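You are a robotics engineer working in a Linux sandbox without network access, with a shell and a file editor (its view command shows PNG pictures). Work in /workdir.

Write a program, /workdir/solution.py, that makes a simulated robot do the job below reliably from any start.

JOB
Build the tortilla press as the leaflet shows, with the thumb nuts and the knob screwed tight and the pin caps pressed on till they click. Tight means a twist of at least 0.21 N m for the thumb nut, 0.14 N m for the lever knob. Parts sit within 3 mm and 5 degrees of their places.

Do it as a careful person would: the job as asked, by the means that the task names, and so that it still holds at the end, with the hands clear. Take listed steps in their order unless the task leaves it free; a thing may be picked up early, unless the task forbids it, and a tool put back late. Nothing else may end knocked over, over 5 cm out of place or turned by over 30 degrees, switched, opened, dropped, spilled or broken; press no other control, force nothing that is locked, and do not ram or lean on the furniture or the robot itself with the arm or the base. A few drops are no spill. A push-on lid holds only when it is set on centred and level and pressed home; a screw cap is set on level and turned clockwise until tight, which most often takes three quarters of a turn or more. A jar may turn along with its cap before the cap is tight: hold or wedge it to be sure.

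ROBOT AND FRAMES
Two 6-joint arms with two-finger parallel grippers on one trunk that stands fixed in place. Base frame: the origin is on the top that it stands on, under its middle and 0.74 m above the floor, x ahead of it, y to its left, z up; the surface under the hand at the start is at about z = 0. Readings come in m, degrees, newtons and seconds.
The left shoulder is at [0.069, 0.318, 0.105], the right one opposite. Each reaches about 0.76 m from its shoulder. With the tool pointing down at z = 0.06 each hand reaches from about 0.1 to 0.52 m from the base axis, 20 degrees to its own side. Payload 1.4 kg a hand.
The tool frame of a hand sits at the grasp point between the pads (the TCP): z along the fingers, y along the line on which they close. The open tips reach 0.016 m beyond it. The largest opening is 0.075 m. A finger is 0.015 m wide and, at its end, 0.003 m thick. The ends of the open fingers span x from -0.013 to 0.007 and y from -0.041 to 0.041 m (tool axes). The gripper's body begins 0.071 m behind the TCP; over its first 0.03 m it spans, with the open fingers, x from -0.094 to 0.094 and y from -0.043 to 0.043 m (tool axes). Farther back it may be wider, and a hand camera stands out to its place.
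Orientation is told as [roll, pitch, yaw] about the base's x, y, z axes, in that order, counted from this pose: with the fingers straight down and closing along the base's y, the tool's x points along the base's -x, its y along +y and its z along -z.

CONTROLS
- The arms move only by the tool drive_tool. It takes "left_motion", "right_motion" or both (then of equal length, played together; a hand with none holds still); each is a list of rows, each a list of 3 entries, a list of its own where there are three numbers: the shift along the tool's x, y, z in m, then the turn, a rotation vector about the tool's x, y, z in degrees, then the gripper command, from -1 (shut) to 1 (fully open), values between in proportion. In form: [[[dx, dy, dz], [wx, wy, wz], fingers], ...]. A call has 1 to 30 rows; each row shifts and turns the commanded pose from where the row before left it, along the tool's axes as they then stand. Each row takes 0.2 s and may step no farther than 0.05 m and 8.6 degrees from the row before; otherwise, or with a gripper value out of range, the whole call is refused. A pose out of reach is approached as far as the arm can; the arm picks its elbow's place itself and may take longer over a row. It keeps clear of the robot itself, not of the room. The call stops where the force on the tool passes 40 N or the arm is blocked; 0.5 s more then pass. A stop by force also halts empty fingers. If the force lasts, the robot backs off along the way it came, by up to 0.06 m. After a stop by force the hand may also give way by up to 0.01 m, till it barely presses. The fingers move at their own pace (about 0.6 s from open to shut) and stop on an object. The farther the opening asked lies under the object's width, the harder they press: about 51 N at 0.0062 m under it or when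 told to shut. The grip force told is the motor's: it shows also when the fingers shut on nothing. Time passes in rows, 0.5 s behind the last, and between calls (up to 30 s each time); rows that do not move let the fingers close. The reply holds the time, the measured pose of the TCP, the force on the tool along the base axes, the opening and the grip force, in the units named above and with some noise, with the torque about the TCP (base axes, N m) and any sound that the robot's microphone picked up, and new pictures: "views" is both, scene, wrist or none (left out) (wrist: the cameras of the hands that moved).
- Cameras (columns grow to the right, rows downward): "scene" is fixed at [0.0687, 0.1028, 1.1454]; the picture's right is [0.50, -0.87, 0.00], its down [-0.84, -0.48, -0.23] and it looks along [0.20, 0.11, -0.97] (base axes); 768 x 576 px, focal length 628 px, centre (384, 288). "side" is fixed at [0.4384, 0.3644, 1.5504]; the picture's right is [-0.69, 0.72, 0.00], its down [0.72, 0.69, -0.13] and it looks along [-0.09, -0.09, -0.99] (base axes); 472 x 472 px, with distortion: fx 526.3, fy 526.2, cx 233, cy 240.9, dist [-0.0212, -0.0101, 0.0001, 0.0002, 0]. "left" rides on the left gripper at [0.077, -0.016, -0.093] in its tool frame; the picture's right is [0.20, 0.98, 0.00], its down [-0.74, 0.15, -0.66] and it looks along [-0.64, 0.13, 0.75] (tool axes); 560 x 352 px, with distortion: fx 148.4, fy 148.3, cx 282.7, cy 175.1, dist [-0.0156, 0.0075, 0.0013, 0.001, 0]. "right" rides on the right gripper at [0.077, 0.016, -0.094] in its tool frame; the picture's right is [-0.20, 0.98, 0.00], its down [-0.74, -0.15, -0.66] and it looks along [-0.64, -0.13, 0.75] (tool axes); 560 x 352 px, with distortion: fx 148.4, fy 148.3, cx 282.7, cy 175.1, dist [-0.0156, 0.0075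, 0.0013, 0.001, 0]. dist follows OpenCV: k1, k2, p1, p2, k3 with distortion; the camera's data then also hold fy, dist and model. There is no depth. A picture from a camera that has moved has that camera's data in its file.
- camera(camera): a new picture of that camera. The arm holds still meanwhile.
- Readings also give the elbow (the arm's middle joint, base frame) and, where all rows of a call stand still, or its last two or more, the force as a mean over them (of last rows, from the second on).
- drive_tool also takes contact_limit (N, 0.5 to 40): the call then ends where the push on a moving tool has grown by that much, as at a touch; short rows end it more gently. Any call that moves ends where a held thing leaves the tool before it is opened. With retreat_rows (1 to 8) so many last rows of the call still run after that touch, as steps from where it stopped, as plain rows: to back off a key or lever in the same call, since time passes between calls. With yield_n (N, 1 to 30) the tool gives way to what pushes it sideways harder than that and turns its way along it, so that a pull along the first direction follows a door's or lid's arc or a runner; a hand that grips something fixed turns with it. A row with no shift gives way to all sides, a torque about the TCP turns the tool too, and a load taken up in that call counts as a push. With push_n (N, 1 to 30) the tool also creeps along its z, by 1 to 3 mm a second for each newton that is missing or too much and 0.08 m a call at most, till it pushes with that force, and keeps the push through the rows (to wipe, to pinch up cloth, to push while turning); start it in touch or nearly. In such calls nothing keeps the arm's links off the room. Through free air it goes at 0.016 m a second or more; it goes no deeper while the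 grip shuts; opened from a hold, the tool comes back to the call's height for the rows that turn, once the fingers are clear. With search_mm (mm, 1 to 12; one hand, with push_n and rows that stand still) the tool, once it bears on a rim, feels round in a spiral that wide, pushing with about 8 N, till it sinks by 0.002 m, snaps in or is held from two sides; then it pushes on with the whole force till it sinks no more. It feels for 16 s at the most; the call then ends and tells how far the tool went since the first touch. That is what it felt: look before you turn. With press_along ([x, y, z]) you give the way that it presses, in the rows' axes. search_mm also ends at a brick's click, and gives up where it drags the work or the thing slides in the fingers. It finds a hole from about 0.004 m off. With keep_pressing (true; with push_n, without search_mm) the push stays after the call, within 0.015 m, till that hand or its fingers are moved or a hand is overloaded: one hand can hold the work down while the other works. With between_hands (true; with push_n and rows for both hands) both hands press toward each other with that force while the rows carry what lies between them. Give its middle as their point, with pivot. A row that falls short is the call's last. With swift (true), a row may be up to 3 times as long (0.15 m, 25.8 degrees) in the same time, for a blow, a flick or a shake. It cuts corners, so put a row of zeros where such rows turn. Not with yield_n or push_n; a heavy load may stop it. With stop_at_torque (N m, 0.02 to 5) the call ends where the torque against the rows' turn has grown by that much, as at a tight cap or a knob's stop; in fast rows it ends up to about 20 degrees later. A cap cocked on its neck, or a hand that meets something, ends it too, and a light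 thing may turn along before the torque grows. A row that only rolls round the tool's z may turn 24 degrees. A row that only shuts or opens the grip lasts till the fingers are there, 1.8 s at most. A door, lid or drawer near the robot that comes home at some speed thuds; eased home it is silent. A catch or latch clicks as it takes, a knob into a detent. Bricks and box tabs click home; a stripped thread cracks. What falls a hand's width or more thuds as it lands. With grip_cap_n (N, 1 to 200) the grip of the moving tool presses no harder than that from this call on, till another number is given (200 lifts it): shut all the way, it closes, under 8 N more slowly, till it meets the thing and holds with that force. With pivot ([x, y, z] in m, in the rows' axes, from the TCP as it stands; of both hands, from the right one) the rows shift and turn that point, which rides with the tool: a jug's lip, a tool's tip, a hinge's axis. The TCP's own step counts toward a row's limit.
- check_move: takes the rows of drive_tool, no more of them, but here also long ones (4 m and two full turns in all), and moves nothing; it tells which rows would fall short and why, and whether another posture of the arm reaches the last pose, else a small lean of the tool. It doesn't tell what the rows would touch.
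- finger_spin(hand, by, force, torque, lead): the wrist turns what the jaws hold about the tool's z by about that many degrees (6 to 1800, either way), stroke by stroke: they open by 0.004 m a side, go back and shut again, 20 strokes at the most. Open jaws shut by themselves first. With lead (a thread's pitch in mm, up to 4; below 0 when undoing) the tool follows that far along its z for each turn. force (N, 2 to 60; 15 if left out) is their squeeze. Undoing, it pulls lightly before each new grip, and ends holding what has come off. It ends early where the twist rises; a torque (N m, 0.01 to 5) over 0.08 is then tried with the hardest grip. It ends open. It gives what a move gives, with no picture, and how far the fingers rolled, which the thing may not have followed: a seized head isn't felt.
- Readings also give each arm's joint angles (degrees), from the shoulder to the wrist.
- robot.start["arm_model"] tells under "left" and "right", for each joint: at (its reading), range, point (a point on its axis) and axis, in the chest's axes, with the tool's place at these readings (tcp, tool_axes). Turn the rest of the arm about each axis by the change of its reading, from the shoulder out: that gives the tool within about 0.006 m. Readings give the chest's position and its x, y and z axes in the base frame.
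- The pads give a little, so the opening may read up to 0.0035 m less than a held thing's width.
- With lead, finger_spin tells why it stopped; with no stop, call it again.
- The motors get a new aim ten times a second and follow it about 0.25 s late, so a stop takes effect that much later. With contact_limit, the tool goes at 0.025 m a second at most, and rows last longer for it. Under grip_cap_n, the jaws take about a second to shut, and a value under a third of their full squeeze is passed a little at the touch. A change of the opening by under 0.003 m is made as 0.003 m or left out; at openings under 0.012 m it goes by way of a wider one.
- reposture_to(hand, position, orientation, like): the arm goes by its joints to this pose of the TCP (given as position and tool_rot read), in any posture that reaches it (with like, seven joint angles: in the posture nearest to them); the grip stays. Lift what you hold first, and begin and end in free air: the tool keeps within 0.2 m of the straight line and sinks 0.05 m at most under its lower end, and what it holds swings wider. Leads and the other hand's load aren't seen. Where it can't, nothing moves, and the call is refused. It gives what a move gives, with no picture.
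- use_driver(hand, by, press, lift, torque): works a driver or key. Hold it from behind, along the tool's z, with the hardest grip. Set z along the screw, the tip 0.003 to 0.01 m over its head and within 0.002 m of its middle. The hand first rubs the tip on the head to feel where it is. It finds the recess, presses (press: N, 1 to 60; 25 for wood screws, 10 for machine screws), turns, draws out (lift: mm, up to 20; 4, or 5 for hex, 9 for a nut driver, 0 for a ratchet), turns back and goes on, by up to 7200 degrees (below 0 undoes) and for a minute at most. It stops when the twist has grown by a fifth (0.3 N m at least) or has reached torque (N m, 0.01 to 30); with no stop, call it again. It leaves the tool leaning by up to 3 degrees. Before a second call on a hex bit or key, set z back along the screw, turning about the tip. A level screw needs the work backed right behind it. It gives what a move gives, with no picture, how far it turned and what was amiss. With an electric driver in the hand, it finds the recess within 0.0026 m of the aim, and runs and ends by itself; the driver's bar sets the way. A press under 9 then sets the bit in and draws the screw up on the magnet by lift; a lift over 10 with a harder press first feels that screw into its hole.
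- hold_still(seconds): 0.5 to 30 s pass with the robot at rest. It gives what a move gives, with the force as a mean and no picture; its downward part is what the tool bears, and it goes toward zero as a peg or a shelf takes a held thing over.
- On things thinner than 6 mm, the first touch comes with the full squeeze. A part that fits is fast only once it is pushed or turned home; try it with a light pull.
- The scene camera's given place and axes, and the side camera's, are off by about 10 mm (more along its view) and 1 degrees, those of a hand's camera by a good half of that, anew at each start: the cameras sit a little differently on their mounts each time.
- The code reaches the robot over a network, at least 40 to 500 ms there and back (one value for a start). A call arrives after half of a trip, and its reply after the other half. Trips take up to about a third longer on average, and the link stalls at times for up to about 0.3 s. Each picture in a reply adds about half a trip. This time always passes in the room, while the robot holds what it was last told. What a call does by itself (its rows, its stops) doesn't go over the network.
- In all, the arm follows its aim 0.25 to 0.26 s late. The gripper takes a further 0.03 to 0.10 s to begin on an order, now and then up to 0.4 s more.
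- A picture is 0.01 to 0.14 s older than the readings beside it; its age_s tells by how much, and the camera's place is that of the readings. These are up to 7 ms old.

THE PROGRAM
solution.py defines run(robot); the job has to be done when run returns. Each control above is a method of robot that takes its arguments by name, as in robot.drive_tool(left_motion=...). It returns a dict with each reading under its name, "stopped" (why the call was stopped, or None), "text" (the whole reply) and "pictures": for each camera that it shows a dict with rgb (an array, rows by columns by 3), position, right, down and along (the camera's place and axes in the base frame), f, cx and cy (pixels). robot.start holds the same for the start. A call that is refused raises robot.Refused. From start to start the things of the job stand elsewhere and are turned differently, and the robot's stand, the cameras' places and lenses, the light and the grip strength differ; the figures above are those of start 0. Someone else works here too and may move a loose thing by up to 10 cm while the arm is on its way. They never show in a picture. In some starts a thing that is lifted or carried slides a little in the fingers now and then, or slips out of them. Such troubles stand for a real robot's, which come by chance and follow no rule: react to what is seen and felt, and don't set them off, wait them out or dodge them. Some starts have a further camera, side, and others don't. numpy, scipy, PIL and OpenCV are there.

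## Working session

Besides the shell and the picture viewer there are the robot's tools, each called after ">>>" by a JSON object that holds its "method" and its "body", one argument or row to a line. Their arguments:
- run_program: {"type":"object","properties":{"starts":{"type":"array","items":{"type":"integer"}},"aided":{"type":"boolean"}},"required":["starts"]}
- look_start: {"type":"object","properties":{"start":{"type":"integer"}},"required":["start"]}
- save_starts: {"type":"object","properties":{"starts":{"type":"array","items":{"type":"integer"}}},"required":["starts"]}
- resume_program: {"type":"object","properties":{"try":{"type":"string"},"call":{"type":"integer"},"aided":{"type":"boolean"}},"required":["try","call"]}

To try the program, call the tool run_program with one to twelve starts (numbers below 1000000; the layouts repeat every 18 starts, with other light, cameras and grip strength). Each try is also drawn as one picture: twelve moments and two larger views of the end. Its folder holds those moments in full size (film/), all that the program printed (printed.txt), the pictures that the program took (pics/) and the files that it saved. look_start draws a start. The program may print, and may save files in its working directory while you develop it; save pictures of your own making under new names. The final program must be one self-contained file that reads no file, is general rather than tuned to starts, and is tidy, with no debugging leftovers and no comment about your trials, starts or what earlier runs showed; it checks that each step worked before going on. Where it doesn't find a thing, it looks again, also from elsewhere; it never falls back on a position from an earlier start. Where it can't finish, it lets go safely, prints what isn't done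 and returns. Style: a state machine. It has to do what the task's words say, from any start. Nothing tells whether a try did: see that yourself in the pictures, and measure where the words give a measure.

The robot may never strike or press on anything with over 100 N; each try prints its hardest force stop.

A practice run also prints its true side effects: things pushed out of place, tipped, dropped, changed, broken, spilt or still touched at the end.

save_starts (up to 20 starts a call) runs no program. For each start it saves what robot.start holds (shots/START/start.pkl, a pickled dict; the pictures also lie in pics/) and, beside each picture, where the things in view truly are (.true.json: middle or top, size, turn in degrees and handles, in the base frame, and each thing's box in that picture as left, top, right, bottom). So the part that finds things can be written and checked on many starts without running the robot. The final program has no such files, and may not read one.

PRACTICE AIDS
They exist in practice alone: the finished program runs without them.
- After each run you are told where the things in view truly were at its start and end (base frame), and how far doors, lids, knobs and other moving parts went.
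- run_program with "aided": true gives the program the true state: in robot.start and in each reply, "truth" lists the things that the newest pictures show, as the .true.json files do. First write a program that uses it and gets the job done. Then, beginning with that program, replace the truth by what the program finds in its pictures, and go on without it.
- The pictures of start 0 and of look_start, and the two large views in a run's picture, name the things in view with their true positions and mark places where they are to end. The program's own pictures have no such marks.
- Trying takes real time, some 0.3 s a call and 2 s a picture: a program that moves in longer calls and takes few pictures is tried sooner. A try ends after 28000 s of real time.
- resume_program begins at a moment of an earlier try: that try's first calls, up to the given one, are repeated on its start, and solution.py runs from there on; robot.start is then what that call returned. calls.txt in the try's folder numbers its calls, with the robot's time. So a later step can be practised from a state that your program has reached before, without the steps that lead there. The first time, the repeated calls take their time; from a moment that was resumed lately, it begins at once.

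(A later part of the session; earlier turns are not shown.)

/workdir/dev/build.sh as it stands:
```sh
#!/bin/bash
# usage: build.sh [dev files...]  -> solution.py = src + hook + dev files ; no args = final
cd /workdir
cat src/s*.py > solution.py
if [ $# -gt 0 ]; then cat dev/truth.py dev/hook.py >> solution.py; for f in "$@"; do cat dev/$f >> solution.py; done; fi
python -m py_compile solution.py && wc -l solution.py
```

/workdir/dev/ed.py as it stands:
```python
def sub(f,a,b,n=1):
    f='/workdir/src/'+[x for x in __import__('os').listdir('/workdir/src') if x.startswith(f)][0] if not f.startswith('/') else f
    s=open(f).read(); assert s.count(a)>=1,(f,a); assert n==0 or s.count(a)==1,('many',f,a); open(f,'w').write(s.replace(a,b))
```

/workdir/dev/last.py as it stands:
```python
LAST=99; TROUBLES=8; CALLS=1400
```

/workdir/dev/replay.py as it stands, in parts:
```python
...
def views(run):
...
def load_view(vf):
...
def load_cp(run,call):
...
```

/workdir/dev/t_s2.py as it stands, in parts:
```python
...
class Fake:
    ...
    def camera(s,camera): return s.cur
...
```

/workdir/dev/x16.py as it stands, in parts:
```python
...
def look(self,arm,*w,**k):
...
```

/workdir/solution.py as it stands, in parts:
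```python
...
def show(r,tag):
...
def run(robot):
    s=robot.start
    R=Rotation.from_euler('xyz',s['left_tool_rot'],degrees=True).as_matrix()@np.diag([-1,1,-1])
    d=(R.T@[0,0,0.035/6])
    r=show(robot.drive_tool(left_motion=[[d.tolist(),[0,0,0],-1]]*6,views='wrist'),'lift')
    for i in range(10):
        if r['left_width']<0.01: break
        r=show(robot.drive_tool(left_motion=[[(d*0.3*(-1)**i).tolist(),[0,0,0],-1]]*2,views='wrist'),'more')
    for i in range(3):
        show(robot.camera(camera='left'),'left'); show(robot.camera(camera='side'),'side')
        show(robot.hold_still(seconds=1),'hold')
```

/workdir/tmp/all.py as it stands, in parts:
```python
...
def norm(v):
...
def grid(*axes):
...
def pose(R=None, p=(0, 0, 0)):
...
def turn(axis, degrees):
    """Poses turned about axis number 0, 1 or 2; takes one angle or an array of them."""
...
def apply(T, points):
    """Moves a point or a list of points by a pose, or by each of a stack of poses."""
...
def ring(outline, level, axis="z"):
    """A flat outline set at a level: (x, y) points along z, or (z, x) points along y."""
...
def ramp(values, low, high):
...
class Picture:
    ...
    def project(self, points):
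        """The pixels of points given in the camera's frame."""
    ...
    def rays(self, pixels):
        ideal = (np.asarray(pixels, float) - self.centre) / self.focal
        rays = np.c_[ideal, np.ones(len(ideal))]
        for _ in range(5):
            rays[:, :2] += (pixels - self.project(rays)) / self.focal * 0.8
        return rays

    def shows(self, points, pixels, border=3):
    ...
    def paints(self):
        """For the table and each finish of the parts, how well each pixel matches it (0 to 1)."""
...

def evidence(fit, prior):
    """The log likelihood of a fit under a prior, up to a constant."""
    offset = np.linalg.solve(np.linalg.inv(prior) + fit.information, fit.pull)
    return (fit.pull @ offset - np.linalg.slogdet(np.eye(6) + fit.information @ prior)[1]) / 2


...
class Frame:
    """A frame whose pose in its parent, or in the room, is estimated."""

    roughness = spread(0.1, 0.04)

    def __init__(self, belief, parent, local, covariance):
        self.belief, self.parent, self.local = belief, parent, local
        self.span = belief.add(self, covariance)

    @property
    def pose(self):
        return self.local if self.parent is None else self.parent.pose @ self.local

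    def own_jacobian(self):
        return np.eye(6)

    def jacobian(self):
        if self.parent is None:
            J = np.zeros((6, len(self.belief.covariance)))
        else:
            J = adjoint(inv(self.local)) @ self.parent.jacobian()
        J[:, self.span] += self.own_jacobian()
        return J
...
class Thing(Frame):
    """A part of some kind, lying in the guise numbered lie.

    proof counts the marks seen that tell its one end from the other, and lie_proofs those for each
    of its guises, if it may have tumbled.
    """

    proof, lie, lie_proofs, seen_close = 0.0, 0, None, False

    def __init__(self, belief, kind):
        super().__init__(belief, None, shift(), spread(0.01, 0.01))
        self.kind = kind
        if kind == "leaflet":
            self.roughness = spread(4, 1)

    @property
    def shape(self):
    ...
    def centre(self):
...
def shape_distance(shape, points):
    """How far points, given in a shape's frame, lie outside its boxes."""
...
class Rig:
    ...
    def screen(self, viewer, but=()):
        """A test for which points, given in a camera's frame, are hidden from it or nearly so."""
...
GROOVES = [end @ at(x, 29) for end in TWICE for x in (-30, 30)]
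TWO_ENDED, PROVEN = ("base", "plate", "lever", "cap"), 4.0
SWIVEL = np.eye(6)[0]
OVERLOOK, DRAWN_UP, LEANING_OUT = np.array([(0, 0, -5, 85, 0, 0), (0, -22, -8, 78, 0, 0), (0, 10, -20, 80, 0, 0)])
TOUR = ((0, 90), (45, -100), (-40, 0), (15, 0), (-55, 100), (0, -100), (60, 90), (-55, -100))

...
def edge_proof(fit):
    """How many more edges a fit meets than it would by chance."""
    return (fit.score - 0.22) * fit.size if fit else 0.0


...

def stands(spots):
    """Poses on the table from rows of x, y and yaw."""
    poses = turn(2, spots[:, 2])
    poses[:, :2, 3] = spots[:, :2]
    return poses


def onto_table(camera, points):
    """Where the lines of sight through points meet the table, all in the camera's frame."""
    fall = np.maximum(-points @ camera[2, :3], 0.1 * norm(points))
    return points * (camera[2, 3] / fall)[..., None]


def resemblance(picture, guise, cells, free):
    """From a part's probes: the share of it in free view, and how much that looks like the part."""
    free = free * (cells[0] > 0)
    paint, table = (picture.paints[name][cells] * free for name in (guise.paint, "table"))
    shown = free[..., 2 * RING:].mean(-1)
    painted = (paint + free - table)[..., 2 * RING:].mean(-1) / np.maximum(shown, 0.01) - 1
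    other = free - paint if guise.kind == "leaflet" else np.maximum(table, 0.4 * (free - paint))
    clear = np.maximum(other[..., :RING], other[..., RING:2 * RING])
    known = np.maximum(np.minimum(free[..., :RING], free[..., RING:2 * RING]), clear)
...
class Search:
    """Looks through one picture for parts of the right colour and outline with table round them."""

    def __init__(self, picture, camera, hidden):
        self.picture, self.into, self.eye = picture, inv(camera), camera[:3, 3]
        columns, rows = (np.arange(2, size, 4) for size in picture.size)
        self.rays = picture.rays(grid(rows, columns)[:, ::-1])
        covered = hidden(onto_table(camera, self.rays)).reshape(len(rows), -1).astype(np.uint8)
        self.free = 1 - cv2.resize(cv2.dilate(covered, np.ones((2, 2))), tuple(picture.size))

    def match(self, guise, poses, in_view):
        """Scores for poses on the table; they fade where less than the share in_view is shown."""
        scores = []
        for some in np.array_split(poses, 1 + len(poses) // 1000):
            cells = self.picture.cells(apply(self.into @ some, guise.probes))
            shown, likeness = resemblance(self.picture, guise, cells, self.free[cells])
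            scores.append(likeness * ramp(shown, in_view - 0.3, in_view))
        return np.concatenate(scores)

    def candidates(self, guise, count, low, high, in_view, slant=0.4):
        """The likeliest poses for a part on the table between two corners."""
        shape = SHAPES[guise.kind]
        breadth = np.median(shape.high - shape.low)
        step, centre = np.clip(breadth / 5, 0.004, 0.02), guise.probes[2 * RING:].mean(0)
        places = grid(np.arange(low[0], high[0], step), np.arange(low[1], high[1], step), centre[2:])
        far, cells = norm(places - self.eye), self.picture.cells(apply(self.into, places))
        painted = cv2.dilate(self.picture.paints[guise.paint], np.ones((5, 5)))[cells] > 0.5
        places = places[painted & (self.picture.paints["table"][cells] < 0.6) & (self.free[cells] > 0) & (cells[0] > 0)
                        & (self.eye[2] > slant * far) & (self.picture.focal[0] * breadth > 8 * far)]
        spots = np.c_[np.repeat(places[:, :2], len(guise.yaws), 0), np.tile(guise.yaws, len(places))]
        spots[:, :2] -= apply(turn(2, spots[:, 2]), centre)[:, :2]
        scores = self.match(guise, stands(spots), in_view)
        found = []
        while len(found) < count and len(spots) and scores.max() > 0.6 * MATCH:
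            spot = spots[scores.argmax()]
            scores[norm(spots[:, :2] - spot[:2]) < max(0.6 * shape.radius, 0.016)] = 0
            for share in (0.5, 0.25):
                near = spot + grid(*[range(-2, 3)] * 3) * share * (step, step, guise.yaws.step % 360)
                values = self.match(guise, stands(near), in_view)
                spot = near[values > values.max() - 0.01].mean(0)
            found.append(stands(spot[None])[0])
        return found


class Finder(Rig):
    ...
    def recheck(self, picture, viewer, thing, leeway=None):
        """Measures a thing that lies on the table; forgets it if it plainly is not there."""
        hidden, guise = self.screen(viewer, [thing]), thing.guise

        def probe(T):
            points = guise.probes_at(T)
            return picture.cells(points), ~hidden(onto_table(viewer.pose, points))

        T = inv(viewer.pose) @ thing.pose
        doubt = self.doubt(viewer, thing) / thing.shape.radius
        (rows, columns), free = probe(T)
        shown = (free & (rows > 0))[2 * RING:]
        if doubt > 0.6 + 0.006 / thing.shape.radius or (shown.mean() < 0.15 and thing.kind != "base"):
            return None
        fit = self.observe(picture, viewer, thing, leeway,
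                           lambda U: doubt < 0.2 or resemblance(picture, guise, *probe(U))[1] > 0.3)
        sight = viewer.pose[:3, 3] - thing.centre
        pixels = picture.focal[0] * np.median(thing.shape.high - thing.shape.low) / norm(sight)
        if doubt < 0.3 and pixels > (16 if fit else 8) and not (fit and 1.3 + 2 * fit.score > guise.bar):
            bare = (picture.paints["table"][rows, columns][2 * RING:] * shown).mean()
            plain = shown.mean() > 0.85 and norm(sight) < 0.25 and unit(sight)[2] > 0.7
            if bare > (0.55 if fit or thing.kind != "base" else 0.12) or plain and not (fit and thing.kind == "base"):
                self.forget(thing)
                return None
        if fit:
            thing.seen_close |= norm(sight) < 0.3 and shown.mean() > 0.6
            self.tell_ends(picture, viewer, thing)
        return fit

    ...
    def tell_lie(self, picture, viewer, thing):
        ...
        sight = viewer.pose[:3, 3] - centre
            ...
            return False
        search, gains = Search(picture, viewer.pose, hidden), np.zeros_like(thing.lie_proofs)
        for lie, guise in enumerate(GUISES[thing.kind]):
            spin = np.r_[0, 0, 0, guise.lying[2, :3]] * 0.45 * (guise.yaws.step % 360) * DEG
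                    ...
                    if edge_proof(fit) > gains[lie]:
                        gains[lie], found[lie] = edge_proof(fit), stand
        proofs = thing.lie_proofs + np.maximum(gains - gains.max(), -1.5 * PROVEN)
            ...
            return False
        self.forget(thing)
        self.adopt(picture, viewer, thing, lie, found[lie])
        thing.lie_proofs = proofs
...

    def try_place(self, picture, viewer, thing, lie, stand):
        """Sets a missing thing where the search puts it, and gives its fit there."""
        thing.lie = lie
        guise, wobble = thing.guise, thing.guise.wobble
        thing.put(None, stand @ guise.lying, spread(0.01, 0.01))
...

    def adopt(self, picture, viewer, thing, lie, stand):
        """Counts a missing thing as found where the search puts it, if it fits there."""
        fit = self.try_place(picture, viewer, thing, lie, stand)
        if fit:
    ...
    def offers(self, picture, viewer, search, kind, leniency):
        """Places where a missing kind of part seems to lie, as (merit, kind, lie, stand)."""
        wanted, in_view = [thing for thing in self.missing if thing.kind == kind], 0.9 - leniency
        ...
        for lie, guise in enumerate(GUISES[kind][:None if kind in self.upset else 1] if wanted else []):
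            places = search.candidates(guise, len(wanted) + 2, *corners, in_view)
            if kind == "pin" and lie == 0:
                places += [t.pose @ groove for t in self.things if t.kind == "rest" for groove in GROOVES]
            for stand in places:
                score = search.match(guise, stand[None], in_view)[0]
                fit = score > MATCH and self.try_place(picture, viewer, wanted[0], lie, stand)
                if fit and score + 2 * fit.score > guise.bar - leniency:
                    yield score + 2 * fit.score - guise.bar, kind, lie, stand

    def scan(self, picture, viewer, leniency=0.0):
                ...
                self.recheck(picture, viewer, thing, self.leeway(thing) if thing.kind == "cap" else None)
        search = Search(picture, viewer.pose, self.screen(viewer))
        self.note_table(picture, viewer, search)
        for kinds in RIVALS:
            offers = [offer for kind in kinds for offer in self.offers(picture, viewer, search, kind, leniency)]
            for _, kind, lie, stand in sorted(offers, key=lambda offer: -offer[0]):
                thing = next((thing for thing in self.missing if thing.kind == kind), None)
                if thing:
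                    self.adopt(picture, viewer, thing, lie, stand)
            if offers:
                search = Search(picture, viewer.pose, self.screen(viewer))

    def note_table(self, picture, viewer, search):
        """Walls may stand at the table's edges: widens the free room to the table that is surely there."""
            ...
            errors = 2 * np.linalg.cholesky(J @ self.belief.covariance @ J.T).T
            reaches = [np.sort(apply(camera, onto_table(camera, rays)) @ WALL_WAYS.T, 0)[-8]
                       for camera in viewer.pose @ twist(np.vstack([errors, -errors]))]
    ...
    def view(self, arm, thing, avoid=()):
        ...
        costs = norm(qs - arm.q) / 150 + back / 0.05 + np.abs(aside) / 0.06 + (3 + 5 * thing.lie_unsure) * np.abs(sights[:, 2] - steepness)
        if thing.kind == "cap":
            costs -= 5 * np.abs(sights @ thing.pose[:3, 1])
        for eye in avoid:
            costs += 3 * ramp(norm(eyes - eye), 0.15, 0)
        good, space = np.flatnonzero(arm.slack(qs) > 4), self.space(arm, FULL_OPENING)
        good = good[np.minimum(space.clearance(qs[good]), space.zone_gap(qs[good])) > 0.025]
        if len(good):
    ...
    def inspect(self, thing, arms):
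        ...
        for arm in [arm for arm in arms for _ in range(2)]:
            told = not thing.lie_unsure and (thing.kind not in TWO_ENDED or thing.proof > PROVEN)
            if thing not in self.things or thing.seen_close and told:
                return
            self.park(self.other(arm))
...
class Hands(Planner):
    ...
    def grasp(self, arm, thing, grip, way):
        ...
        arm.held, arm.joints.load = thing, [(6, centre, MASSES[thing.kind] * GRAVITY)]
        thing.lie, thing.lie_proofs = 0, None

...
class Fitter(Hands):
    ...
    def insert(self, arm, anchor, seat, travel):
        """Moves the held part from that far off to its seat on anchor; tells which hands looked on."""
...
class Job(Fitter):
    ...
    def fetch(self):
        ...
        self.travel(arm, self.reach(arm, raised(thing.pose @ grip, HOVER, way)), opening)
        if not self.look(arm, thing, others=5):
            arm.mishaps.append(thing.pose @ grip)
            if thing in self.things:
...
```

View /workdir/tmp/a.png

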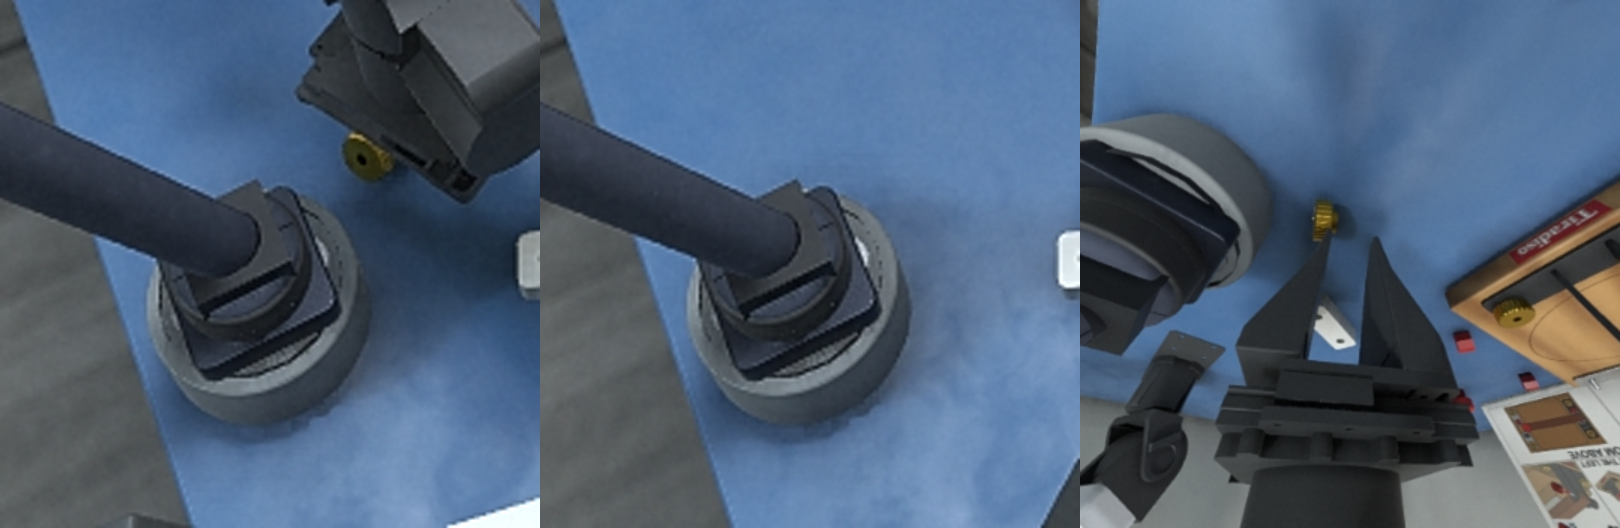

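```bash
cd /workdir/dev; python3 - <<'E'
s=open('../solution.py').read()
s=s.replace("    r=show(robot.drive_tool(left_motion=[[d.tolist()","    r=show(robot.drive_tool(left_motion=[[[0,0,0],[0,0,0],-1]]*2,grip_cap_n=12),'shut'); print(r['left_finger_force'])\n    r=show(robot.drive_tool(left_motion=[[d.tolist()")
s=s.replace("range(10)","range(5)").replace("for i in range(3)","for i in range(2)")
open('../solution.py','w').write(s)
E
grep -n "def paints" -B2 -A28 ../src/s03*; grep -n "^[A-Z_, ]*=" ../src/s02* | head -30; sed -n 186,214p ../src/s08*
```

```text
52-
53-    @cached_property
54:    def paints(self):
55-        """For the table and each finish of the parts, how well each pixel matches it (0 to 1)."""
56-        r, g, b = np.moveaxis(cv2.GaussianBlur(self.rgb.astype(np.float32), (0, 0), 0.8), 2, 0)
57-        light = r + g + b + 30
58-        blue, red = (b - r) / light, (r - g) / light
59-        bluish = (blue > 0.1) & (light > 200)
60-        if bluish.mean() > 0.03:
61-            blue -= np.clip(np.median(blue[bluish]) - 0.165, -0.04, 0.05)
62-        weights = ramp(blue, 0.05, 0.08) * ramp(light, 150, 220)
63-        table_blue, table_light = ((cv2.blur(value * weights, (61, 61)) + 0.02 * usual)
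64-                                   / (cv2.blur(weights, (61, 61)) + 0.02)
65-                                   for value, usual in ((blue, 0.165), (light, 350)))
66-        shade = light / table_light
67-        table = ramp(blue / table_blue, 0.4, 0.7) * ramp(shade, 0.3, 0.45) * ramp(shade, 1.6, 1.35)
68-        warm = ramp(blue, -0.04, -0.1)
69-        grey = (1 - table) * (1 - warm)
70-        detail = cv2.blur(np.abs(light - cv2.blur(light, (7, 7))), (15, 15)) / cv2.blur(light, (15, 15))
71-        return {"table": table, "red": ramp(red, 0.12, 0.2), "wood": warm * ramp(red, 0.28, 0.2),
72-                "dark": np.maximum(grey * ramp(shade, 1.1, 0.85), (1 - warm) * ramp(shade, 0.6, 0.45)),
73-                "light": grey * ramp(shade, 0.7, 1),
74-                "print": cv2.erode(ramp(detail, 0.006, 0.014), np.ones((9, 9))) * (1 - table),
75-                "brass": np.maximum(warm * ramp(red, 0.22, 0.13), ramp(shade, 1.3, 1.6))}
76-
77-    def across(self, points, tangents):
78-        """Unit normals, in the picture, of edges through points."""
79-        along = unit(self.project(points + tangents * 1e-4) - self.project(points))
80-        return np.stack([-along[..., 1], along[..., 0]], -1)
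81-
82-    def motion(self, points, normals):
5:SMOOTH, CREASE, LINE = 0, 1, 2
6:CRISP = 1 * MM
7:AXES = {"z": [0, 1, 2], "y": [1, 2, 0]}
53:        G = np.array(rings, float)
54:        H = np.roll(G, -1, 1)
85:        G = ring(disc(radius, centre, corners), level, axis)
91:        R = T[:3, :3].T
145:BOARD_TOP, STUD_TOP, FOOT = 26.0, 41.0, 4.0
146:FORK_X, FORK_STUD_Y, FORK_HOLE_Z = -118.0, 57.0, 78.0
147:HINGE_X, HINGE_STUD_Y, HINGE_HOLE_Z = 118.0, 68.0, 36.0
148:EAR_INSIDE, EAR_OUTSIDE, EAR_ABOVE_HOLE = 14.9, 18.7, 13.0
149:PLATE_HOLE_X, RIB_TOP, PEGS_X, PEG_TOP = 118.0, 50.0, -10.0, 62.0
150:PAD_TOP = 17.0
151:LEVER_HOLE_X, LEVER_HOLE_Z, LEVER_TOP, LEVER_STUD_X, LEVER_STUD_TOP = -110.0, 11.0, 22.0, 106.5, 33.0
152:SHANK, PIN_HEAD, CAP_HALF = 53.0, 17.0, 9.0
153:STUDS = [(x, side * y) for x, y in ((FORK_X, FORK_STUD_Y), (HINGE_X, HINGE_STUD_Y))
251:SHAPES = {
266:SEEN_STAND, STAND = draw_stand(0, 4).done(), draw_stand(27, 66).done()
268:FOOT_ZONE = Shape(20).prism(oblong(-45, 39, -101, 101), -97, -42).lathe([(59, -42), (59, 25)], (5, 0)).done()
271:FINGER_LINES = {
277:FINGER_SECTIONS = ((16, 2.6, -7), (-12, 7.5, -30), (-51, 24, -64), (-72, 24.5, -80))
299:FINGERS = {outward: draw_finger(outward) for outward in (-1, 1)}
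300:PALM = Shape(20).prism(oblong(-87, 6.5, -46, 46), -100, -73).lathe([(32, -200), (32, -100)], (-44, 0))
            mask = ((centres ** 2).sum(1) - 2 * along * (points @ centres.T) / far[:, None] + along ** 2
                    < radii ** 2).any(1)
            for shape, U, middle, radius in solids:
                ahead = points @ middle / far
                near = ~mask & (middle @ middle - ahead ** 2 < radius ** 2) & (ahead - radius < far)
                if near.any():
                    mask[near] = shape.hides(U[:3, 3], apply(U, points[near]), 1 * MM)
            return mask
        return hidden

    def leeway(self, thing):
        """How a thing may have moved unnoticed: in the fingers, or where it stands loose."""
        for arm in self.arms:
            if arm.held is thing:
                swing = 4 if thing.shape.radius > 0.03 else 0.3
                return thing.looseness((2.5, 0.2, 2.5), (0.4, swing, 0.4), arm.hand.pose @ shift(z=0.008))
        if thing.parent is None:
            return thing.looseness((2, 2, 0.1), (0.05, 0.05, 12 if thing.kind == "cap" else 1.5))
        return None

    def may_have_swung(self, thing):
        return thing.kind in SWIVELLING and self.belief.relation(thing.parent, thing)[2][5, 5] > (0.3 * DEG) ** 2

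    def assembly(self, thing):
        """A thing with all that is fitted to it and has not swung, and their shape as one."""
        members = [thing]
        for member in members:
            members += [t for t in self.things if t.parent is member and not self.may_have_swung(t)]
        if len(members) == 1:
```

>>> {"method": "resume_program", "body": {
  "try": "048_start111",
  "call": 274,
  "aided": true
}}

```text
start 111: the program ran to its end; ended at 779 s after 9 calls; force stops 0; side effects: none; picture: runs/052_start111/film.png
truly, at the start (base frame, m): press base middle [0.35, 0.158, 0.021], turned -87.0 degrees; hinge bracket middle [0.17, 0.425, 0.025], turned 33.0 degrees; lever bracket middle [0.243, -0.15, 0.046], turned -101.0 degrees; pressing plate middle [0.521, 0.602, 0.031], turned -35.0 degrees; pivot pin middle [0.363, 0.34, 0.011], turned 62.0 degrees; wear pad middle [0.156, -0.053, 0.009], turned 156.0 degrees; press lever middle [0.36, -0.177, 0.017], turned -13.0 degrees; pivot pin middle [0.416, 0.368, 0.011], turned 62.0 degrees; thumb nut middle [0.273, -0.029, 0.008], turned 98.0 degrees; thumb nut middle [0.491, 0.373, 0.008], turned 116.0 degrees; thumb nut middle [0.088, 0.062, 0.008], turned 104.0 degrees; thumb nut middle [0.548, -0.271, 0.008], turned 74.0 degrees; pin cap middle [0.295, 0.025, 0.011], turned -55.0 degrees; pin cap middle [0.473, 0.028, 0.011], turned -48.0 degrees; lever knob middle [0.457, -0.079, 0.017], turned 68.0 degrees; pin rest middle [0.395, 0.344, 0.007], turned -62.0 degrees
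truly, at the end (base frame, m): press base middle [0.35, 0.158, 0.021], turned -87.0 degrees; hinge bracket middle [0.468, 0.165, 0.051], turned -87.0 degrees; lever bracket middle [0.232, 0.153, 0.072], turned -86.0 degrees; pressing plate middle [0.521, 0.602, 0.031], turned -35.0 degrees; pivot pin middle [0.363, 0.34, 0.011], turned 62.0 degrees; wear pad middle [0.156, -0.053, 0.009], turned 156.0 degrees; press lever middle [0.36, -0.177, 0.017], turned -13.0 degrees; pivot pin middle [0.416, 0.368, 0.011], turned 62.0 degrees; thumb nut middle [0.229, 0.209, 0.037], turned -178.0 degrees; thumb nut middle [0.235, 0.095, 0.037], turned 71.0 degrees; thumb nut middle [0.038, 0.071, 0.008], turned 53.0 degrees; thumb nut middle [0.548, -0.271, 0.008], turned 74.0 degrees; pin cap middle [0.295, 0.025, 0.011], turned -55.0 degrees; pin cap middle [0.473, 0.028, 0.011], turned -48.0 degrees; lever knob middle [0.457, -0.079, 0.017], turned 68.0 degrees; pin rest middle [0.395, 0.344, 0.007], turned -62.0 degrees
shut 770.9 0.0257 None [] [([0.088, 0.062, 0.008], 0)]
9.9
lift 772.9 0.0208 None [] [([0.042, 0.07, 0.012], 169)]
more 774.4 0.0 stopped in row 1 (left hand): the held thing left the tool; the commanded pose is now the measured one [] [([0.038, 0.071, 0.008], 180)]
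left None None None [] [([0.038, 0.071, 0.008], 180)]
side None None None [] [([0.038, 0.071, 0.008], 180)]
hold 776.7 0.0 None [] [([0.038, 0.071, 0.008], 180)]
left None None None [] [([0.038, 0.071, 0.008], 180)]
side None None None [] [([0.038, 0.071, 0.008], 180)]
hold 778.8 0.0 None [] [([0.038, 0.071, 0.008], 180)]
```

```bash
cd /workdir/dev; export OMP_NUM_THREADS=1; bash build.sh last.py x16.py; sed -n 154,191p ../src/s02*; sed -n 168,186p ../src/s08*; cat > /tmp/t4.py <<'E'
import sys; sys.path.insert(0,'/workdir/dev')
from replay import *
rows=[]
for s,c0,pt in [(104,386,(302,164,34)),(100,420,None),(101,420,None),(103,420,None),(105,420,None),(107,400,None),(108,420,None)]:
    run=f'048_start{s}'; vs=views(run); job=load_cp(run,c0+100); ims=[]
    if pt is None: pt=[t for t in job.things if t.kind=='nut' and t.parent][0].centre/MM
    for c in sorted(vs):
        if c<c0 or len(ims)==8: continue
        v,p=load_view(vs[c]); C=v['arms'][v['camera']][2] if v['camera'] in SIDES else job.fixed_cameras[v['camera']].pose
        x=apply(inv(C),np.array(pt)*MM); u=p.project(x)
        if x[2]<0.05 or not p.shows(x,u) or (v['camera'] in SIDES and norm(x)>0.45) or (v['camera'] not in SIDES and len(ims)>2): continue
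        r,g,b=np.moveaxis(cv2.GaussianBlur(p.rgb.astype(np.float32),(0,0),0.8),2,0); hue=(g-b)/np.maximum(r-b,8)
        h=int(max(12,p.focal[0]*0.045/norm(x))); cut=lambda im:cv2.resize(cv2.getRectSubPix(im,(2*h,2*h),(float(u[0]),float(u[1]))),(100,100),interpolation=cv2.INTER_NEAREST)
        ims.append(np.hstack([cut(p.rgb[...,::-1].copy()),cut(cv2.applyColorMap(np.uint8(np.clip((hue-0.3)/0.7,0,1)*255),cv2.COLORMAP_JET))]))
    while len(ims)<8: ims.append(np.zeros((100,200,3),np.uint8))
    rows.append(np.hstack(ims))
cv2.imwrite('/workdir/tmp/a.png',np.vstack(rows))
E
python3 /tmp/t4.py
```

```text
3170 solution.py
         for side in (1, -1)]


def stud(shape, centre, bottom, top, radius=2.8):
    profile = [(radius, bottom), (radius, top - 1), (radius - 0.8, top)]
    return shape.lathe(profile, centre, sharp=95, unseen=(0,))


def draw_base():
    shape = Shape(2.5).prism(oblong(-145.1, 145.1, -95.1, 95.1, 3.8), 5.2, BOARD_TOP, fillet=2.6)
    for side in (-1, 1):
        shape.prism(oblong(-140, 140, *sorted((side * 75, side * 94.5))), -0.5, 5.2, fillet=2, unseen=(1,))
    shape.circle(82, (0, 0), BOARD_TOP, 1, kind=LINE, corners=96)
    for centre in STUDS:
        stud(shape, centre, BOARD_TOP, STUD_TOP)
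    return shape


def draw_bracket(reach, stud_y, hole_z, **foot):
    shape = Shape().prism(oblong(-18, 18, -reach, reach, 5.2), 0.6, FOOT, **foot)
    ear = oblong(FOOT, hole_z + EAR_ABOVE_HOLE, -13.8, 13.8, (4.7, 0, 0, 4.7))
    for side in (-1, 1):
        shape.circle(3.8, (0, side * stud_y), FOOT, 1)
        shape.prism(ear, side * EAR_INSIDE, side * EAR_OUTSIDE, "y")
        shape.circle(4.8, (hole_z, 0), side * EAR_INSIDE, -side, "y")
        shape.circle(4.8, (hole_z, 0), side * EAR_OUTSIDE, side, "y")
    return shape


def draw_plate():
    shape = Shape(2).prism(oblong(-90, 90, -90, 90, 12), 0.9, 17.2, rounding=12)
    shape.prism(oblong(18, RIB_TOP, -75, 132, (4.7, 4.7, 0, 4.7)), -14.1, 14.1, "y", fillet=0.6)
    for side in (-1, 1):
        shape.circle(4.4, (HINGE_HOLE_Z, PLATE_HOLE_X), side * 14.1, side, "y")
        stud(shape, (PEGS_X + side * 25, 0), RIB_TOP, PEG_TOP, 3.75)
    return shape


        """A test for which points, given in a camera's frame, are hidden from it or nearly so."""
        into = inv(viewer.pose)
        solids = [(t.shape, into @ t.pose) for t in self.things if t not in but] + [(SEEN_STAND, into)]
        centres, radii = [], []
        for arm in self.arms:
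            own = arm.camera is viewer
            balls = arm.balls(arm.q, arm.width)
            centres.append(apply(into, balls[0][:LINK_BALL_COUNT if own else None]))
            radii.append(balls[1][:LINK_BALL_COUNT if own else None])
            if own and arm.hand not in but:
                hand = into @ arm.hand.pose
                solids += [(FINGERS[s], hand @ shift(y=s * arm.width / 2)) for s in (-1, 1)] + [(PALM, hand)]
        centres, radii = np.vstack(centres), np.concatenate(radii)
        solids = [(shape, inv(T), apply(T, shape.middle), shape.radius + 0.002) for shape, T in solids]

        def hidden(points):
            far = norm(points)
            along = np.clip(points @ centres.T / far[:, None], 0, far[:, None])
            mask = ((centres ** 2).sum(1) - 2 * along * (points @ centres.T) / far[:, None] + along ** 2
```

View /workdir/tmp/a.png

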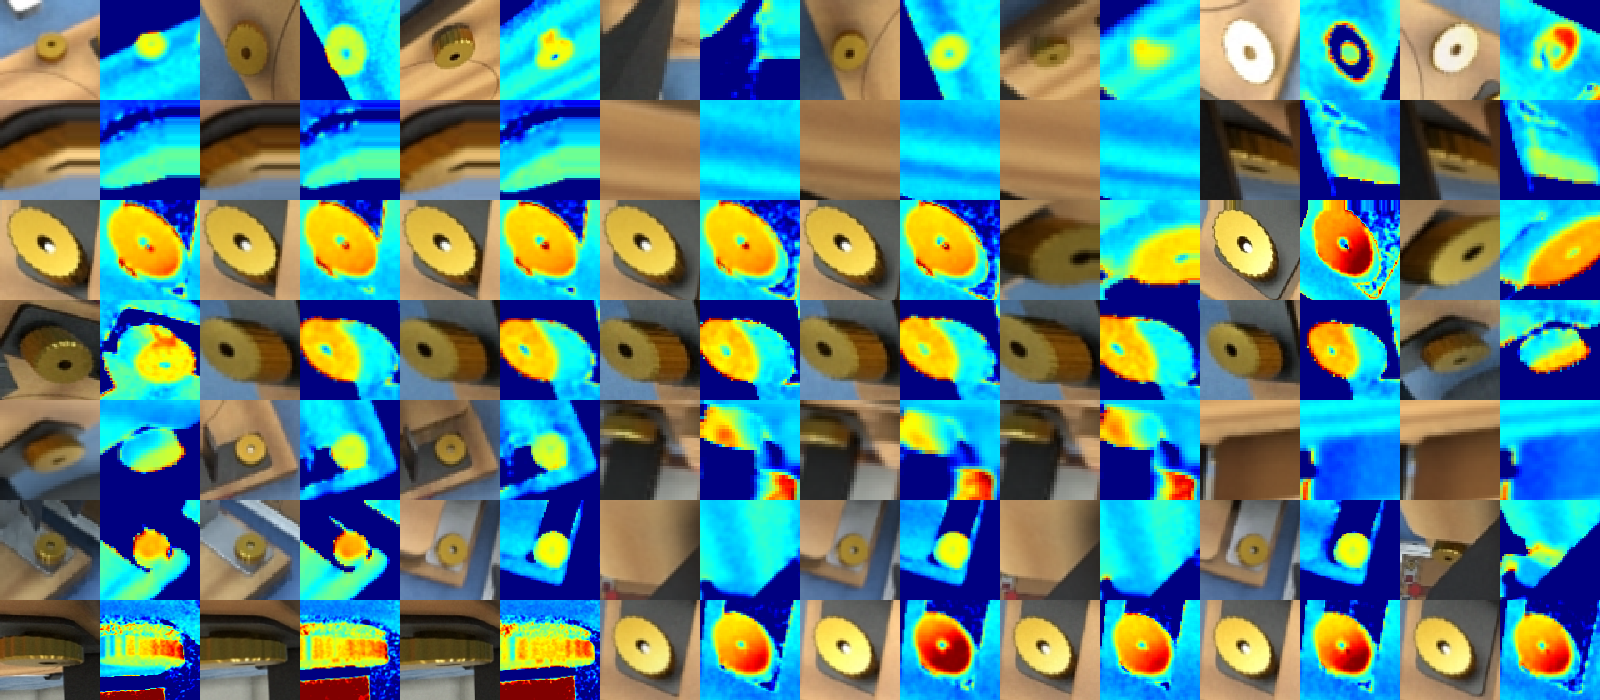

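```bash
cd /workdir/dev; export OMP_NUM_THREADS=1; grep -n "def shows" -A6 ../src/s03*; grep -n "def shape_distance" -A12 ../src/s0*; grep -n "onto_table\|Search(\|resemblance(\|try_place\|\.adopt(\|offers(" ../src/* *.py | grep -v "^../src/s09" | cut -c1-120; python3 - <<'E'
from ed import *
sub('s02','PAD_TOP = 17.0','PLATE_TOP, PAD_TOP = 17.2, 17.0')
sub('s02','0.9, 17.2, rounding=12','0.9, PLATE_TOP, rounding=12')
sub('s03','''        grey = (1 - table) * (1 - warm)
''','''        grey, wood = (1 - table) * (1 - warm), warm * ramp(red, 0.28, 0.2)
        yellow = (g - b) / np.maximum(r - b, 8)
        yellow -= np.median(np.append(yellow[wood > 0.8], 0.55))
''')
sub('s03','''        return {"table": table, "red": ramp(red, 0.12, 0.2), "wood": warm * ramp(red, 0.28, 0.2),
''','''        return {"table": table, "board": wood * ramp(yellow, 0.13, 0.06), "wood": wood, "red": ramp(red, 0.12, 0.2),
''')
sub('s03','"""For the table and each finish of the parts, how well','"""For the table, the boards and each finish of the parts, how well')
sub('s04','''    """A part of some kind, lying in the guise numbered lie.
''','''    """A part of some kind, lying in the guise numbered lie on its floor: the table (None) or a board.
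''')
sub('s04','''    proof, lie, lie_proofs, seen_close = 0.0, 0, None, False
''','''    proof, lie, floor, lie_proofs, seen_close = 0.0, 0, None, None, False
''')
sub('s04','''    @property
    def lie_unsure(self):''','''    @property
    def ends_unsure(self):
        return self.kind in TWO_ENDED and self.proof < PROVEN

    @property
    def lie_unsure(self):''')
sub('s09','''TWO_ENDED, PROVEN = ("base", "plate", "lever", "cap"), 4.0
''','''BOARDS = {"base": BOARD_TOP * MM, "plate": PLATE_TOP * MM}
''')
sub('s04','''def evidence(fit, prior):''','''TWO_ENDED, PROVEN = ("base", "plate", "lever", "cap"), 4.0


def evidence(fit, prior):''')
sub('s09','''    return (fit.score - 0.22) * fit.size if fit else 0.0''','''    return max(fit.score - 0.22, 0.0) * fit.size if fit else 0.0''')
sub('s09','''def stands(spots):
    """Poses on the table from rows of x, y and yaw."""
    poses = turn(2, spots[:, 2])
    poses[:, :2, 3] = spots[:, :2]
    return poses


def onto_table(camera, points):
    """Where the lines of sight through points meet the table, all in the camera's frame."""
    fall = np.maximum(-points @ camera[2, :3], 0.1 * norm(points))
    return points * (camera[2, 3] / fall)[..., None]


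def resemblance(picture, guise, cells, free):
    """From a part's probes: the share of it in free view, and how much that looks like the part."""
    free = free * (cells[0] > 0)
    paint, table = (picture.paints[name][cells] * free for name in (guise.paint, "table"))
    shown = free[..., 2 * RING:].mean(-1)
    painted = (paint + free - table)[..., 2 * RING:].mean(-1) / np.maximum(shown, 0.01) - 1
    other = free - paint if guise.kind == "leaflet" else np.maximum(table, 0.4 * (free - paint))
''','''def level(floor):
    return 0.0 if floor is None else floor.pose[2, 3] + BOARDS[floor.kind]


def bare(picture, floor):
    """How much each pixel looks like a floor with nothing on it."""
    return picture.paints["table" if floor is None else "board"]


def stands(spots, floor=None):
    """Poses on a floor from rows of x, y and yaw."""
    poses = turn(2, spots[:, 2])
    poses[:, :3, 3] = ring(spots[:, :2], level(floor))
    return poses


def onto_floor(camera, points, floor=None):
    """Where the lines of sight through points meet a floor, all in the camera's frame."""
    fall = np.maximum(-points @ camera[2, :3], 0.1 * norm(points))
    return points * ((camera[2, 3] - level(floor)) / fall)[..., None]


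def resemblance(picture, guise, floor, cells, free):
    """From a part's probes: the share of it in free view, and how much that looks like the part."""
    free = free * (cells[0] > 0)
    paint, ground = picture.paints[guise.paint][cells] * free, bare(picture, floor)[cells] * free
    shown = free[..., 2 * RING:].mean(-1)
    painted = (paint + free - ground)[..., 2 * RING:].mean(-1) / np.maximum(shown, 0.01) - 1
    other = free - paint if guise.kind == "leaflet" else np.maximum(ground, 0.4 * (free - paint))
''')
sub('s09','''    """Looks through one picture for parts of the right colour and outline with table round them."""

    def __init__(self, picture, camera, hidden):
        self.picture, self.into, self.eye = picture, inv(camera), camera[:3, 3]
''','''    """Looks through one picture for parts of the right colour and outline with bare floor round them."""

    def __init__(self, picture, camera, hidden, floor=None):
        self.picture, self.into, self.eye, self.floor = picture, inv(camera), camera[:3, 3], floor
''')
sub('s09','hidden(onto_table(camera, self.rays))','hidden(onto_floor(camera, self.rays, floor))')
sub('s09','"""Scores for poses on the table;','"""Scores for poses on the floor;')
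sub('s09','resemblance(self.picture, guise, cells, self.free[cells])','resemblance(self.picture, guise, self.floor, cells, self.free[cells])')
sub('s09','''        """The likeliest poses for a part on the table between two corners."""
        shape = SHAPES[guise.kind]
''','''        """The likeliest poses for a part on the floor between two corners."""
        shape, picture, floor = SHAPES[guise.kind], self.picture, self.floor
''')
sub('s09','''        places = grid(np.arange(low[0], high[0], step), np.arange(low[1], high[1], step), centre[2:])
        far, cells = norm(places - self.eye), self.picture.cells(apply(self.into, places))
        painted = cv2.dilate(self.picture.paints[guise.paint], np.ones((5, 5)))[cells] > 0.5
        places = places[painted & (self.picture.paints["table"][cells] < 0.6) & (self.free[cells] > 0) & (cells[0] > 0)
                        & (self.eye[2] > slant * far) & (self.picture.focal[0] * breadth > 8 * far)]
''','''        places = grid(np.arange(low[0], high[0], step), np.arange(low[1], high[1], step), [level(floor)])
        if floor:
            places = places[shape_distance(floor.shape, apply(inv(floor.pose), places - 0.005 * Z)) < -0.003]
        places = places + centre * Z
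        far, cells = norm(places - self.eye), picture.cells(apply(self.into, places))
        painted = cv2.dilate(picture.paints[guise.paint], np.ones((5, 5)))[cells] > 0.5
        places = places[painted & (bare(picture, floor)[cells] < 0.6) & (self.free[cells] > 0) & (cells[0] > 0)
                        & (self.eye[2] - level(floor) > slant * far) & (picture.focal[0] * breadth > 8 * far)]
''')
sub('s09','self.match(guise, stands(spots), in_view)','self.match(guise, stands(spots, floor), in_view)')
sub('s09','self.match(guise, stands(near), in_view)','self.match(guise, stands(near, floor), in_view)')
sub('s09','found.append(stands(spot[None])[0])','found.append(stands(spot[None], floor)[0])')
sub('s09','''        """Measures a thing that lies on the table; forgets it if it plainly is not there."""
        hidden, guise = self.screen(viewer, [thing]), thing.guise
''','''        """Measures a thing that lies loose; forgets it if it plainly is not there."""
        hidden, guise, floor = self.screen(viewer, [thing, thing.floor]), thing.guise, thing.floor
''')
sub('s09','~hidden(onto_table(viewer.pose, points))','~hidden(onto_floor(viewer.pose, points, floor))')
sub('s09','resemblance(picture, guise, *probe(U))','resemblance(picture, guise, floor, *probe(U))')
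sub('s09','''            bare = (picture.paints["table"][rows, columns][2 * RING:] * shown).mean()
''','''            empty = (bare(picture, floor)[rows, columns][2 * RING:] * shown).mean()
''')
sub('s09','            if bare > (0.55','            if empty > (0.55')
sub('s09','''        search, gains = Search(picture, viewer.pose, hidden), np.zeros_like(thing.lie_proofs)
''','''        search, gains = self.search(picture, viewer, thing.floor, thing), np.zeros_like(thing.lie_proofs)
''')
sub('s09','gains[lie], found[lie] = edge_proof(fit), stand','gains[lie], found[lie] = edge_proof(fit), Place(lie, thing.floor, stand)')
sub('s09','self.adopt(picture, viewer, thing, lie, found[lie])','self.adopt(picture, viewer, thing, found[lie])')
sub('s09','''    def try_place(self, picture, viewer, thing, lie, stand):
        """Sets a missing thing where the search puts it, and gives its fit there."""
        thing.lie = lie
''','''    def try_place(self, picture, viewer, thing, place):
        """Sets a missing thing where the search puts it, and gives its fit there."""
        thing.lie, thing.floor, stand = place
''')
sub('s09','''    def adopt(self, picture, viewer, thing, lie, stand):''','''    def adopt(self, picture, viewer, thing, place):''')
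sub('s09','fit = self.try_place(picture, viewer, thing, lie, stand)','fit = self.try_place(picture, viewer, thing, place)')
sub('s09','as (merit, kind, lie, stand)."""','as (merit, kind, place)."""')
sub('s09','''            places = search.candidates(guise, len(wanted) + 2, *corners, in_view)
            if kind == "pin" and lie == 0:
                places += [t.pose @ groove for t in self.things if t.kind == "rest" for groove in GROOVES]
            for stand in places:
                score = search.match(guise, stand[None], in_view)[0]
                fit = score > MATCH and self.try_place(picture, viewer, wanted[0], lie, stand)
                if fit and score + 2 * fit.score > guise.bar - leniency:
                    yield score + 2 * fit.score - guise.bar, kind, lie, stand
''','''            poses = search.candidates(guise, len(wanted) + 2, *corners, in_view)
            if kind == "pin" and lie == 0 and search.floor is None:
                poses += [t.pose @ groove for t in self.things if t.kind == "rest" for groove in GROOVES]
            for stand in poses:
                score, place = search.match(guise, stand[None], in_view)[0], Place(lie, search.floor, stand)
                fit = score > MATCH and self.try_place(picture, viewer, wanted[0], place)
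                if fit and score + 2 * fit.score > guise.bar - leniency:
                    yield score + 2 * fit.score - guise.bar, kind, place

    def search(self, picture, viewer, floor=None, *but):
        return Search(picture, viewer.pose, self.screen(viewer, [floor, *but]), floor)

    def adopt_offers(self, picture, viewer, search, kinds, leniency):
        """Gives the places that are offered to the missing things of some kinds; tells whether there were any."""
        offers = [offer for kind in kinds for offer in self.offers(picture, viewer, search, kind, leniency)]
        for _, kind, place in sorted(offers, key=lambda offer: -offer[0]):
            thing = next((thing for thing in self.missing if thing.kind == kind), None)
            if thing:
                self.adopt(picture, viewer, thing, place)
        return len(offers) > 0
''')
sub('s09','''        search = Search(picture, viewer.pose, self.screen(viewer))
        self.note_table(picture, viewer, search)
        for kinds in RIVALS:
            offers = [offer for kind in kinds for offer in self.offers(picture, viewer, search, kind, leniency)]
            for _, kind, lie, stand in sorted(offers, key=lambda offer: -offer[0]):
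                thing = next((thing for thing in self.missing if thing.kind == kind), None)
                if thing:
                    self.adopt(picture, viewer, thing, lie, stand)
            if offers:
                search = Search(picture, viewer.pose, self.screen(viewer))
''','''        search = self.search(picture, viewer)
        self.note_table(picture, viewer, search)
        for kinds in RIVALS:
            if self.adopt_offers(picture, viewer, search, kinds, leniency):
                search = self.search(picture, viewer)
        for board in [thing for thing in self.things if thing.kind in BOARDS]:
            fallen = sorted({thing.kind for thing in self.missing if thing.guise.paint != "wood"} & self.upset)
            if fallen:
                self.adopt_offers(picture, viewer, self.search(picture, viewer, board), fallen, leniency)
''')
sub('s09','onto_table(camera, rays)) @ WALL_WAYS.T','onto_floor(camera, rays)) @ WALL_WAYS.T')
sub('s09','''TOUR = (''','''Place = namedtuple("Place", "lie floor stand")
TOUR = (''')
sub('s09','''            told = not thing.lie_unsure and (thing.kind not in TWO_ENDED or thing.proof > PROVEN)
            if thing not in self.things or thing.seen_close and told:
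''','''            if thing not in self.things or thing.seen_close and not (thing.lie_unsure or thing.ends_unsure):
''')
sub('s09','''        if thing.kind == "cap":
            costs -= 5 * np.abs(sights @ thing.pose[:3, 1])
''','''        if thing.kind == "cap":
            costs -= 5 * np.abs(sights @ thing.pose[:3, 1])
        if thing.kind == "lever":
            ends = apply(inv(poses @ arm.camera.local) @ thing.pose, 1.25 * np.array([thing.shape.low, thing.shape.high]))
            costs += 6 * ~arm.lens.shows(ends, arm.lens.project(ends)).all(1)
''')
sub('s11','thing.lie, thing.lie_proofs = 0, None','thing.lie, thing.floor, thing.lie_proofs = 0, None, None')
sub('s12','''        if not self.look(arm, thing, others=5):
            arm.mishaps''','''        if not self.look(arm, thing, others=5) or thing.ends_unsure and self.attempts < 6:
            arm.mishaps''')
E
bash build.sh last.py x16.py
```

```text
43:    def shows(self, points, pixels, border=3):
44-        inside = (pixels > border) & (pixels < self.size - 1 - border)
45-        return inside[..., 0] & inside[..., 1] & (points[..., 2] > 0.02)
46-
47-    def cells(self, points):
48-        """The rows and columns in which points of the camera's frame show; zero if they don't."""
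49-        pixels = self.project(points)
../src/s06_space.py:12:def shape_distance(shape, points):
../src/s06_space.py-13-    """How far points, given in a shape's frame, lie outside its boxes."""
../src/s06_space.py-14-    nearest = np.full(len(points), np.inf)
../src/s06_space.py-15-    for middle, half, rounding in shape.boxes:
../src/s06_space.py-16-        x, y, z = (np.abs(points - middle) - half + (rounding, rounding, 0)).T
../src/s06_space.py-17-        flat = np.hypot(np.maximum(x, 0), np.maximum(y, 0)) + np.minimum(np.maximum(x, y), 0) - rounding
../src/s06_space.py-18-        outside = np.hypot(np.maximum(flat, 0), np.maximum(z, 0))
../src/s06_space.py-19-        nearest = np.minimum(nearest, outside + np.minimum(np.maximum(flat, z), 0))
../src/s06_space.py-20-    return nearest
../src/s06_space.py-21-
../src/s06_space.py-22-
../src/s06_space.py-23-def shape_clearance(shape, T, centres, radii):
../src/s06_space.py-24-    """The gap between a shape at T and each of a stack of ball sets, up to SIGHT."""
t_a.py:3:cam=arm.camera; T=inv(cam.pose)@t.pose; pts=t.guise.probes_at(T); print(cam.pose[:3,3], job.screen(cam,[t])(ont
t_a.py:7:print(apply(cam.pose,onto_table(cam.pose,p.rays(np.array([[251,94],[340,115],[256,2],[262,79],[307,91]])))).rou
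t_l.py:9:    S=Search(p,v.pose,rig.screen(v)); pin=next(t for t in rig.missing if t.kind=='pin'); o=[]
t_l.py:12:            st_=T@inv(GUISES['pin'].lying); f=rig.try_place(p,v,pin,st_); o.append((round(float(S.match('pin',
t_pin.py:8:    search=Search(p,a.camera.pose,hidden)
t_pin.py:16:            f2=job.try_place(p,a.camera,t,lie,stand)
t_s1.py:7:    t0=time.time(); S=Search(p,v.pose,rig.screen(v)); print('start',s,f'{time.time()-t0:.2f}')
t_s3.py:4:def offers(self,picture,viewer,search,kind,in_view):
t_s3.py:10:        keep=lib.SURE_FIT; lib.SURE_FIT=0; fit=score>0.35 and self.try_place(picture,viewer,wanted[0],stand);
3205 solution.py
```

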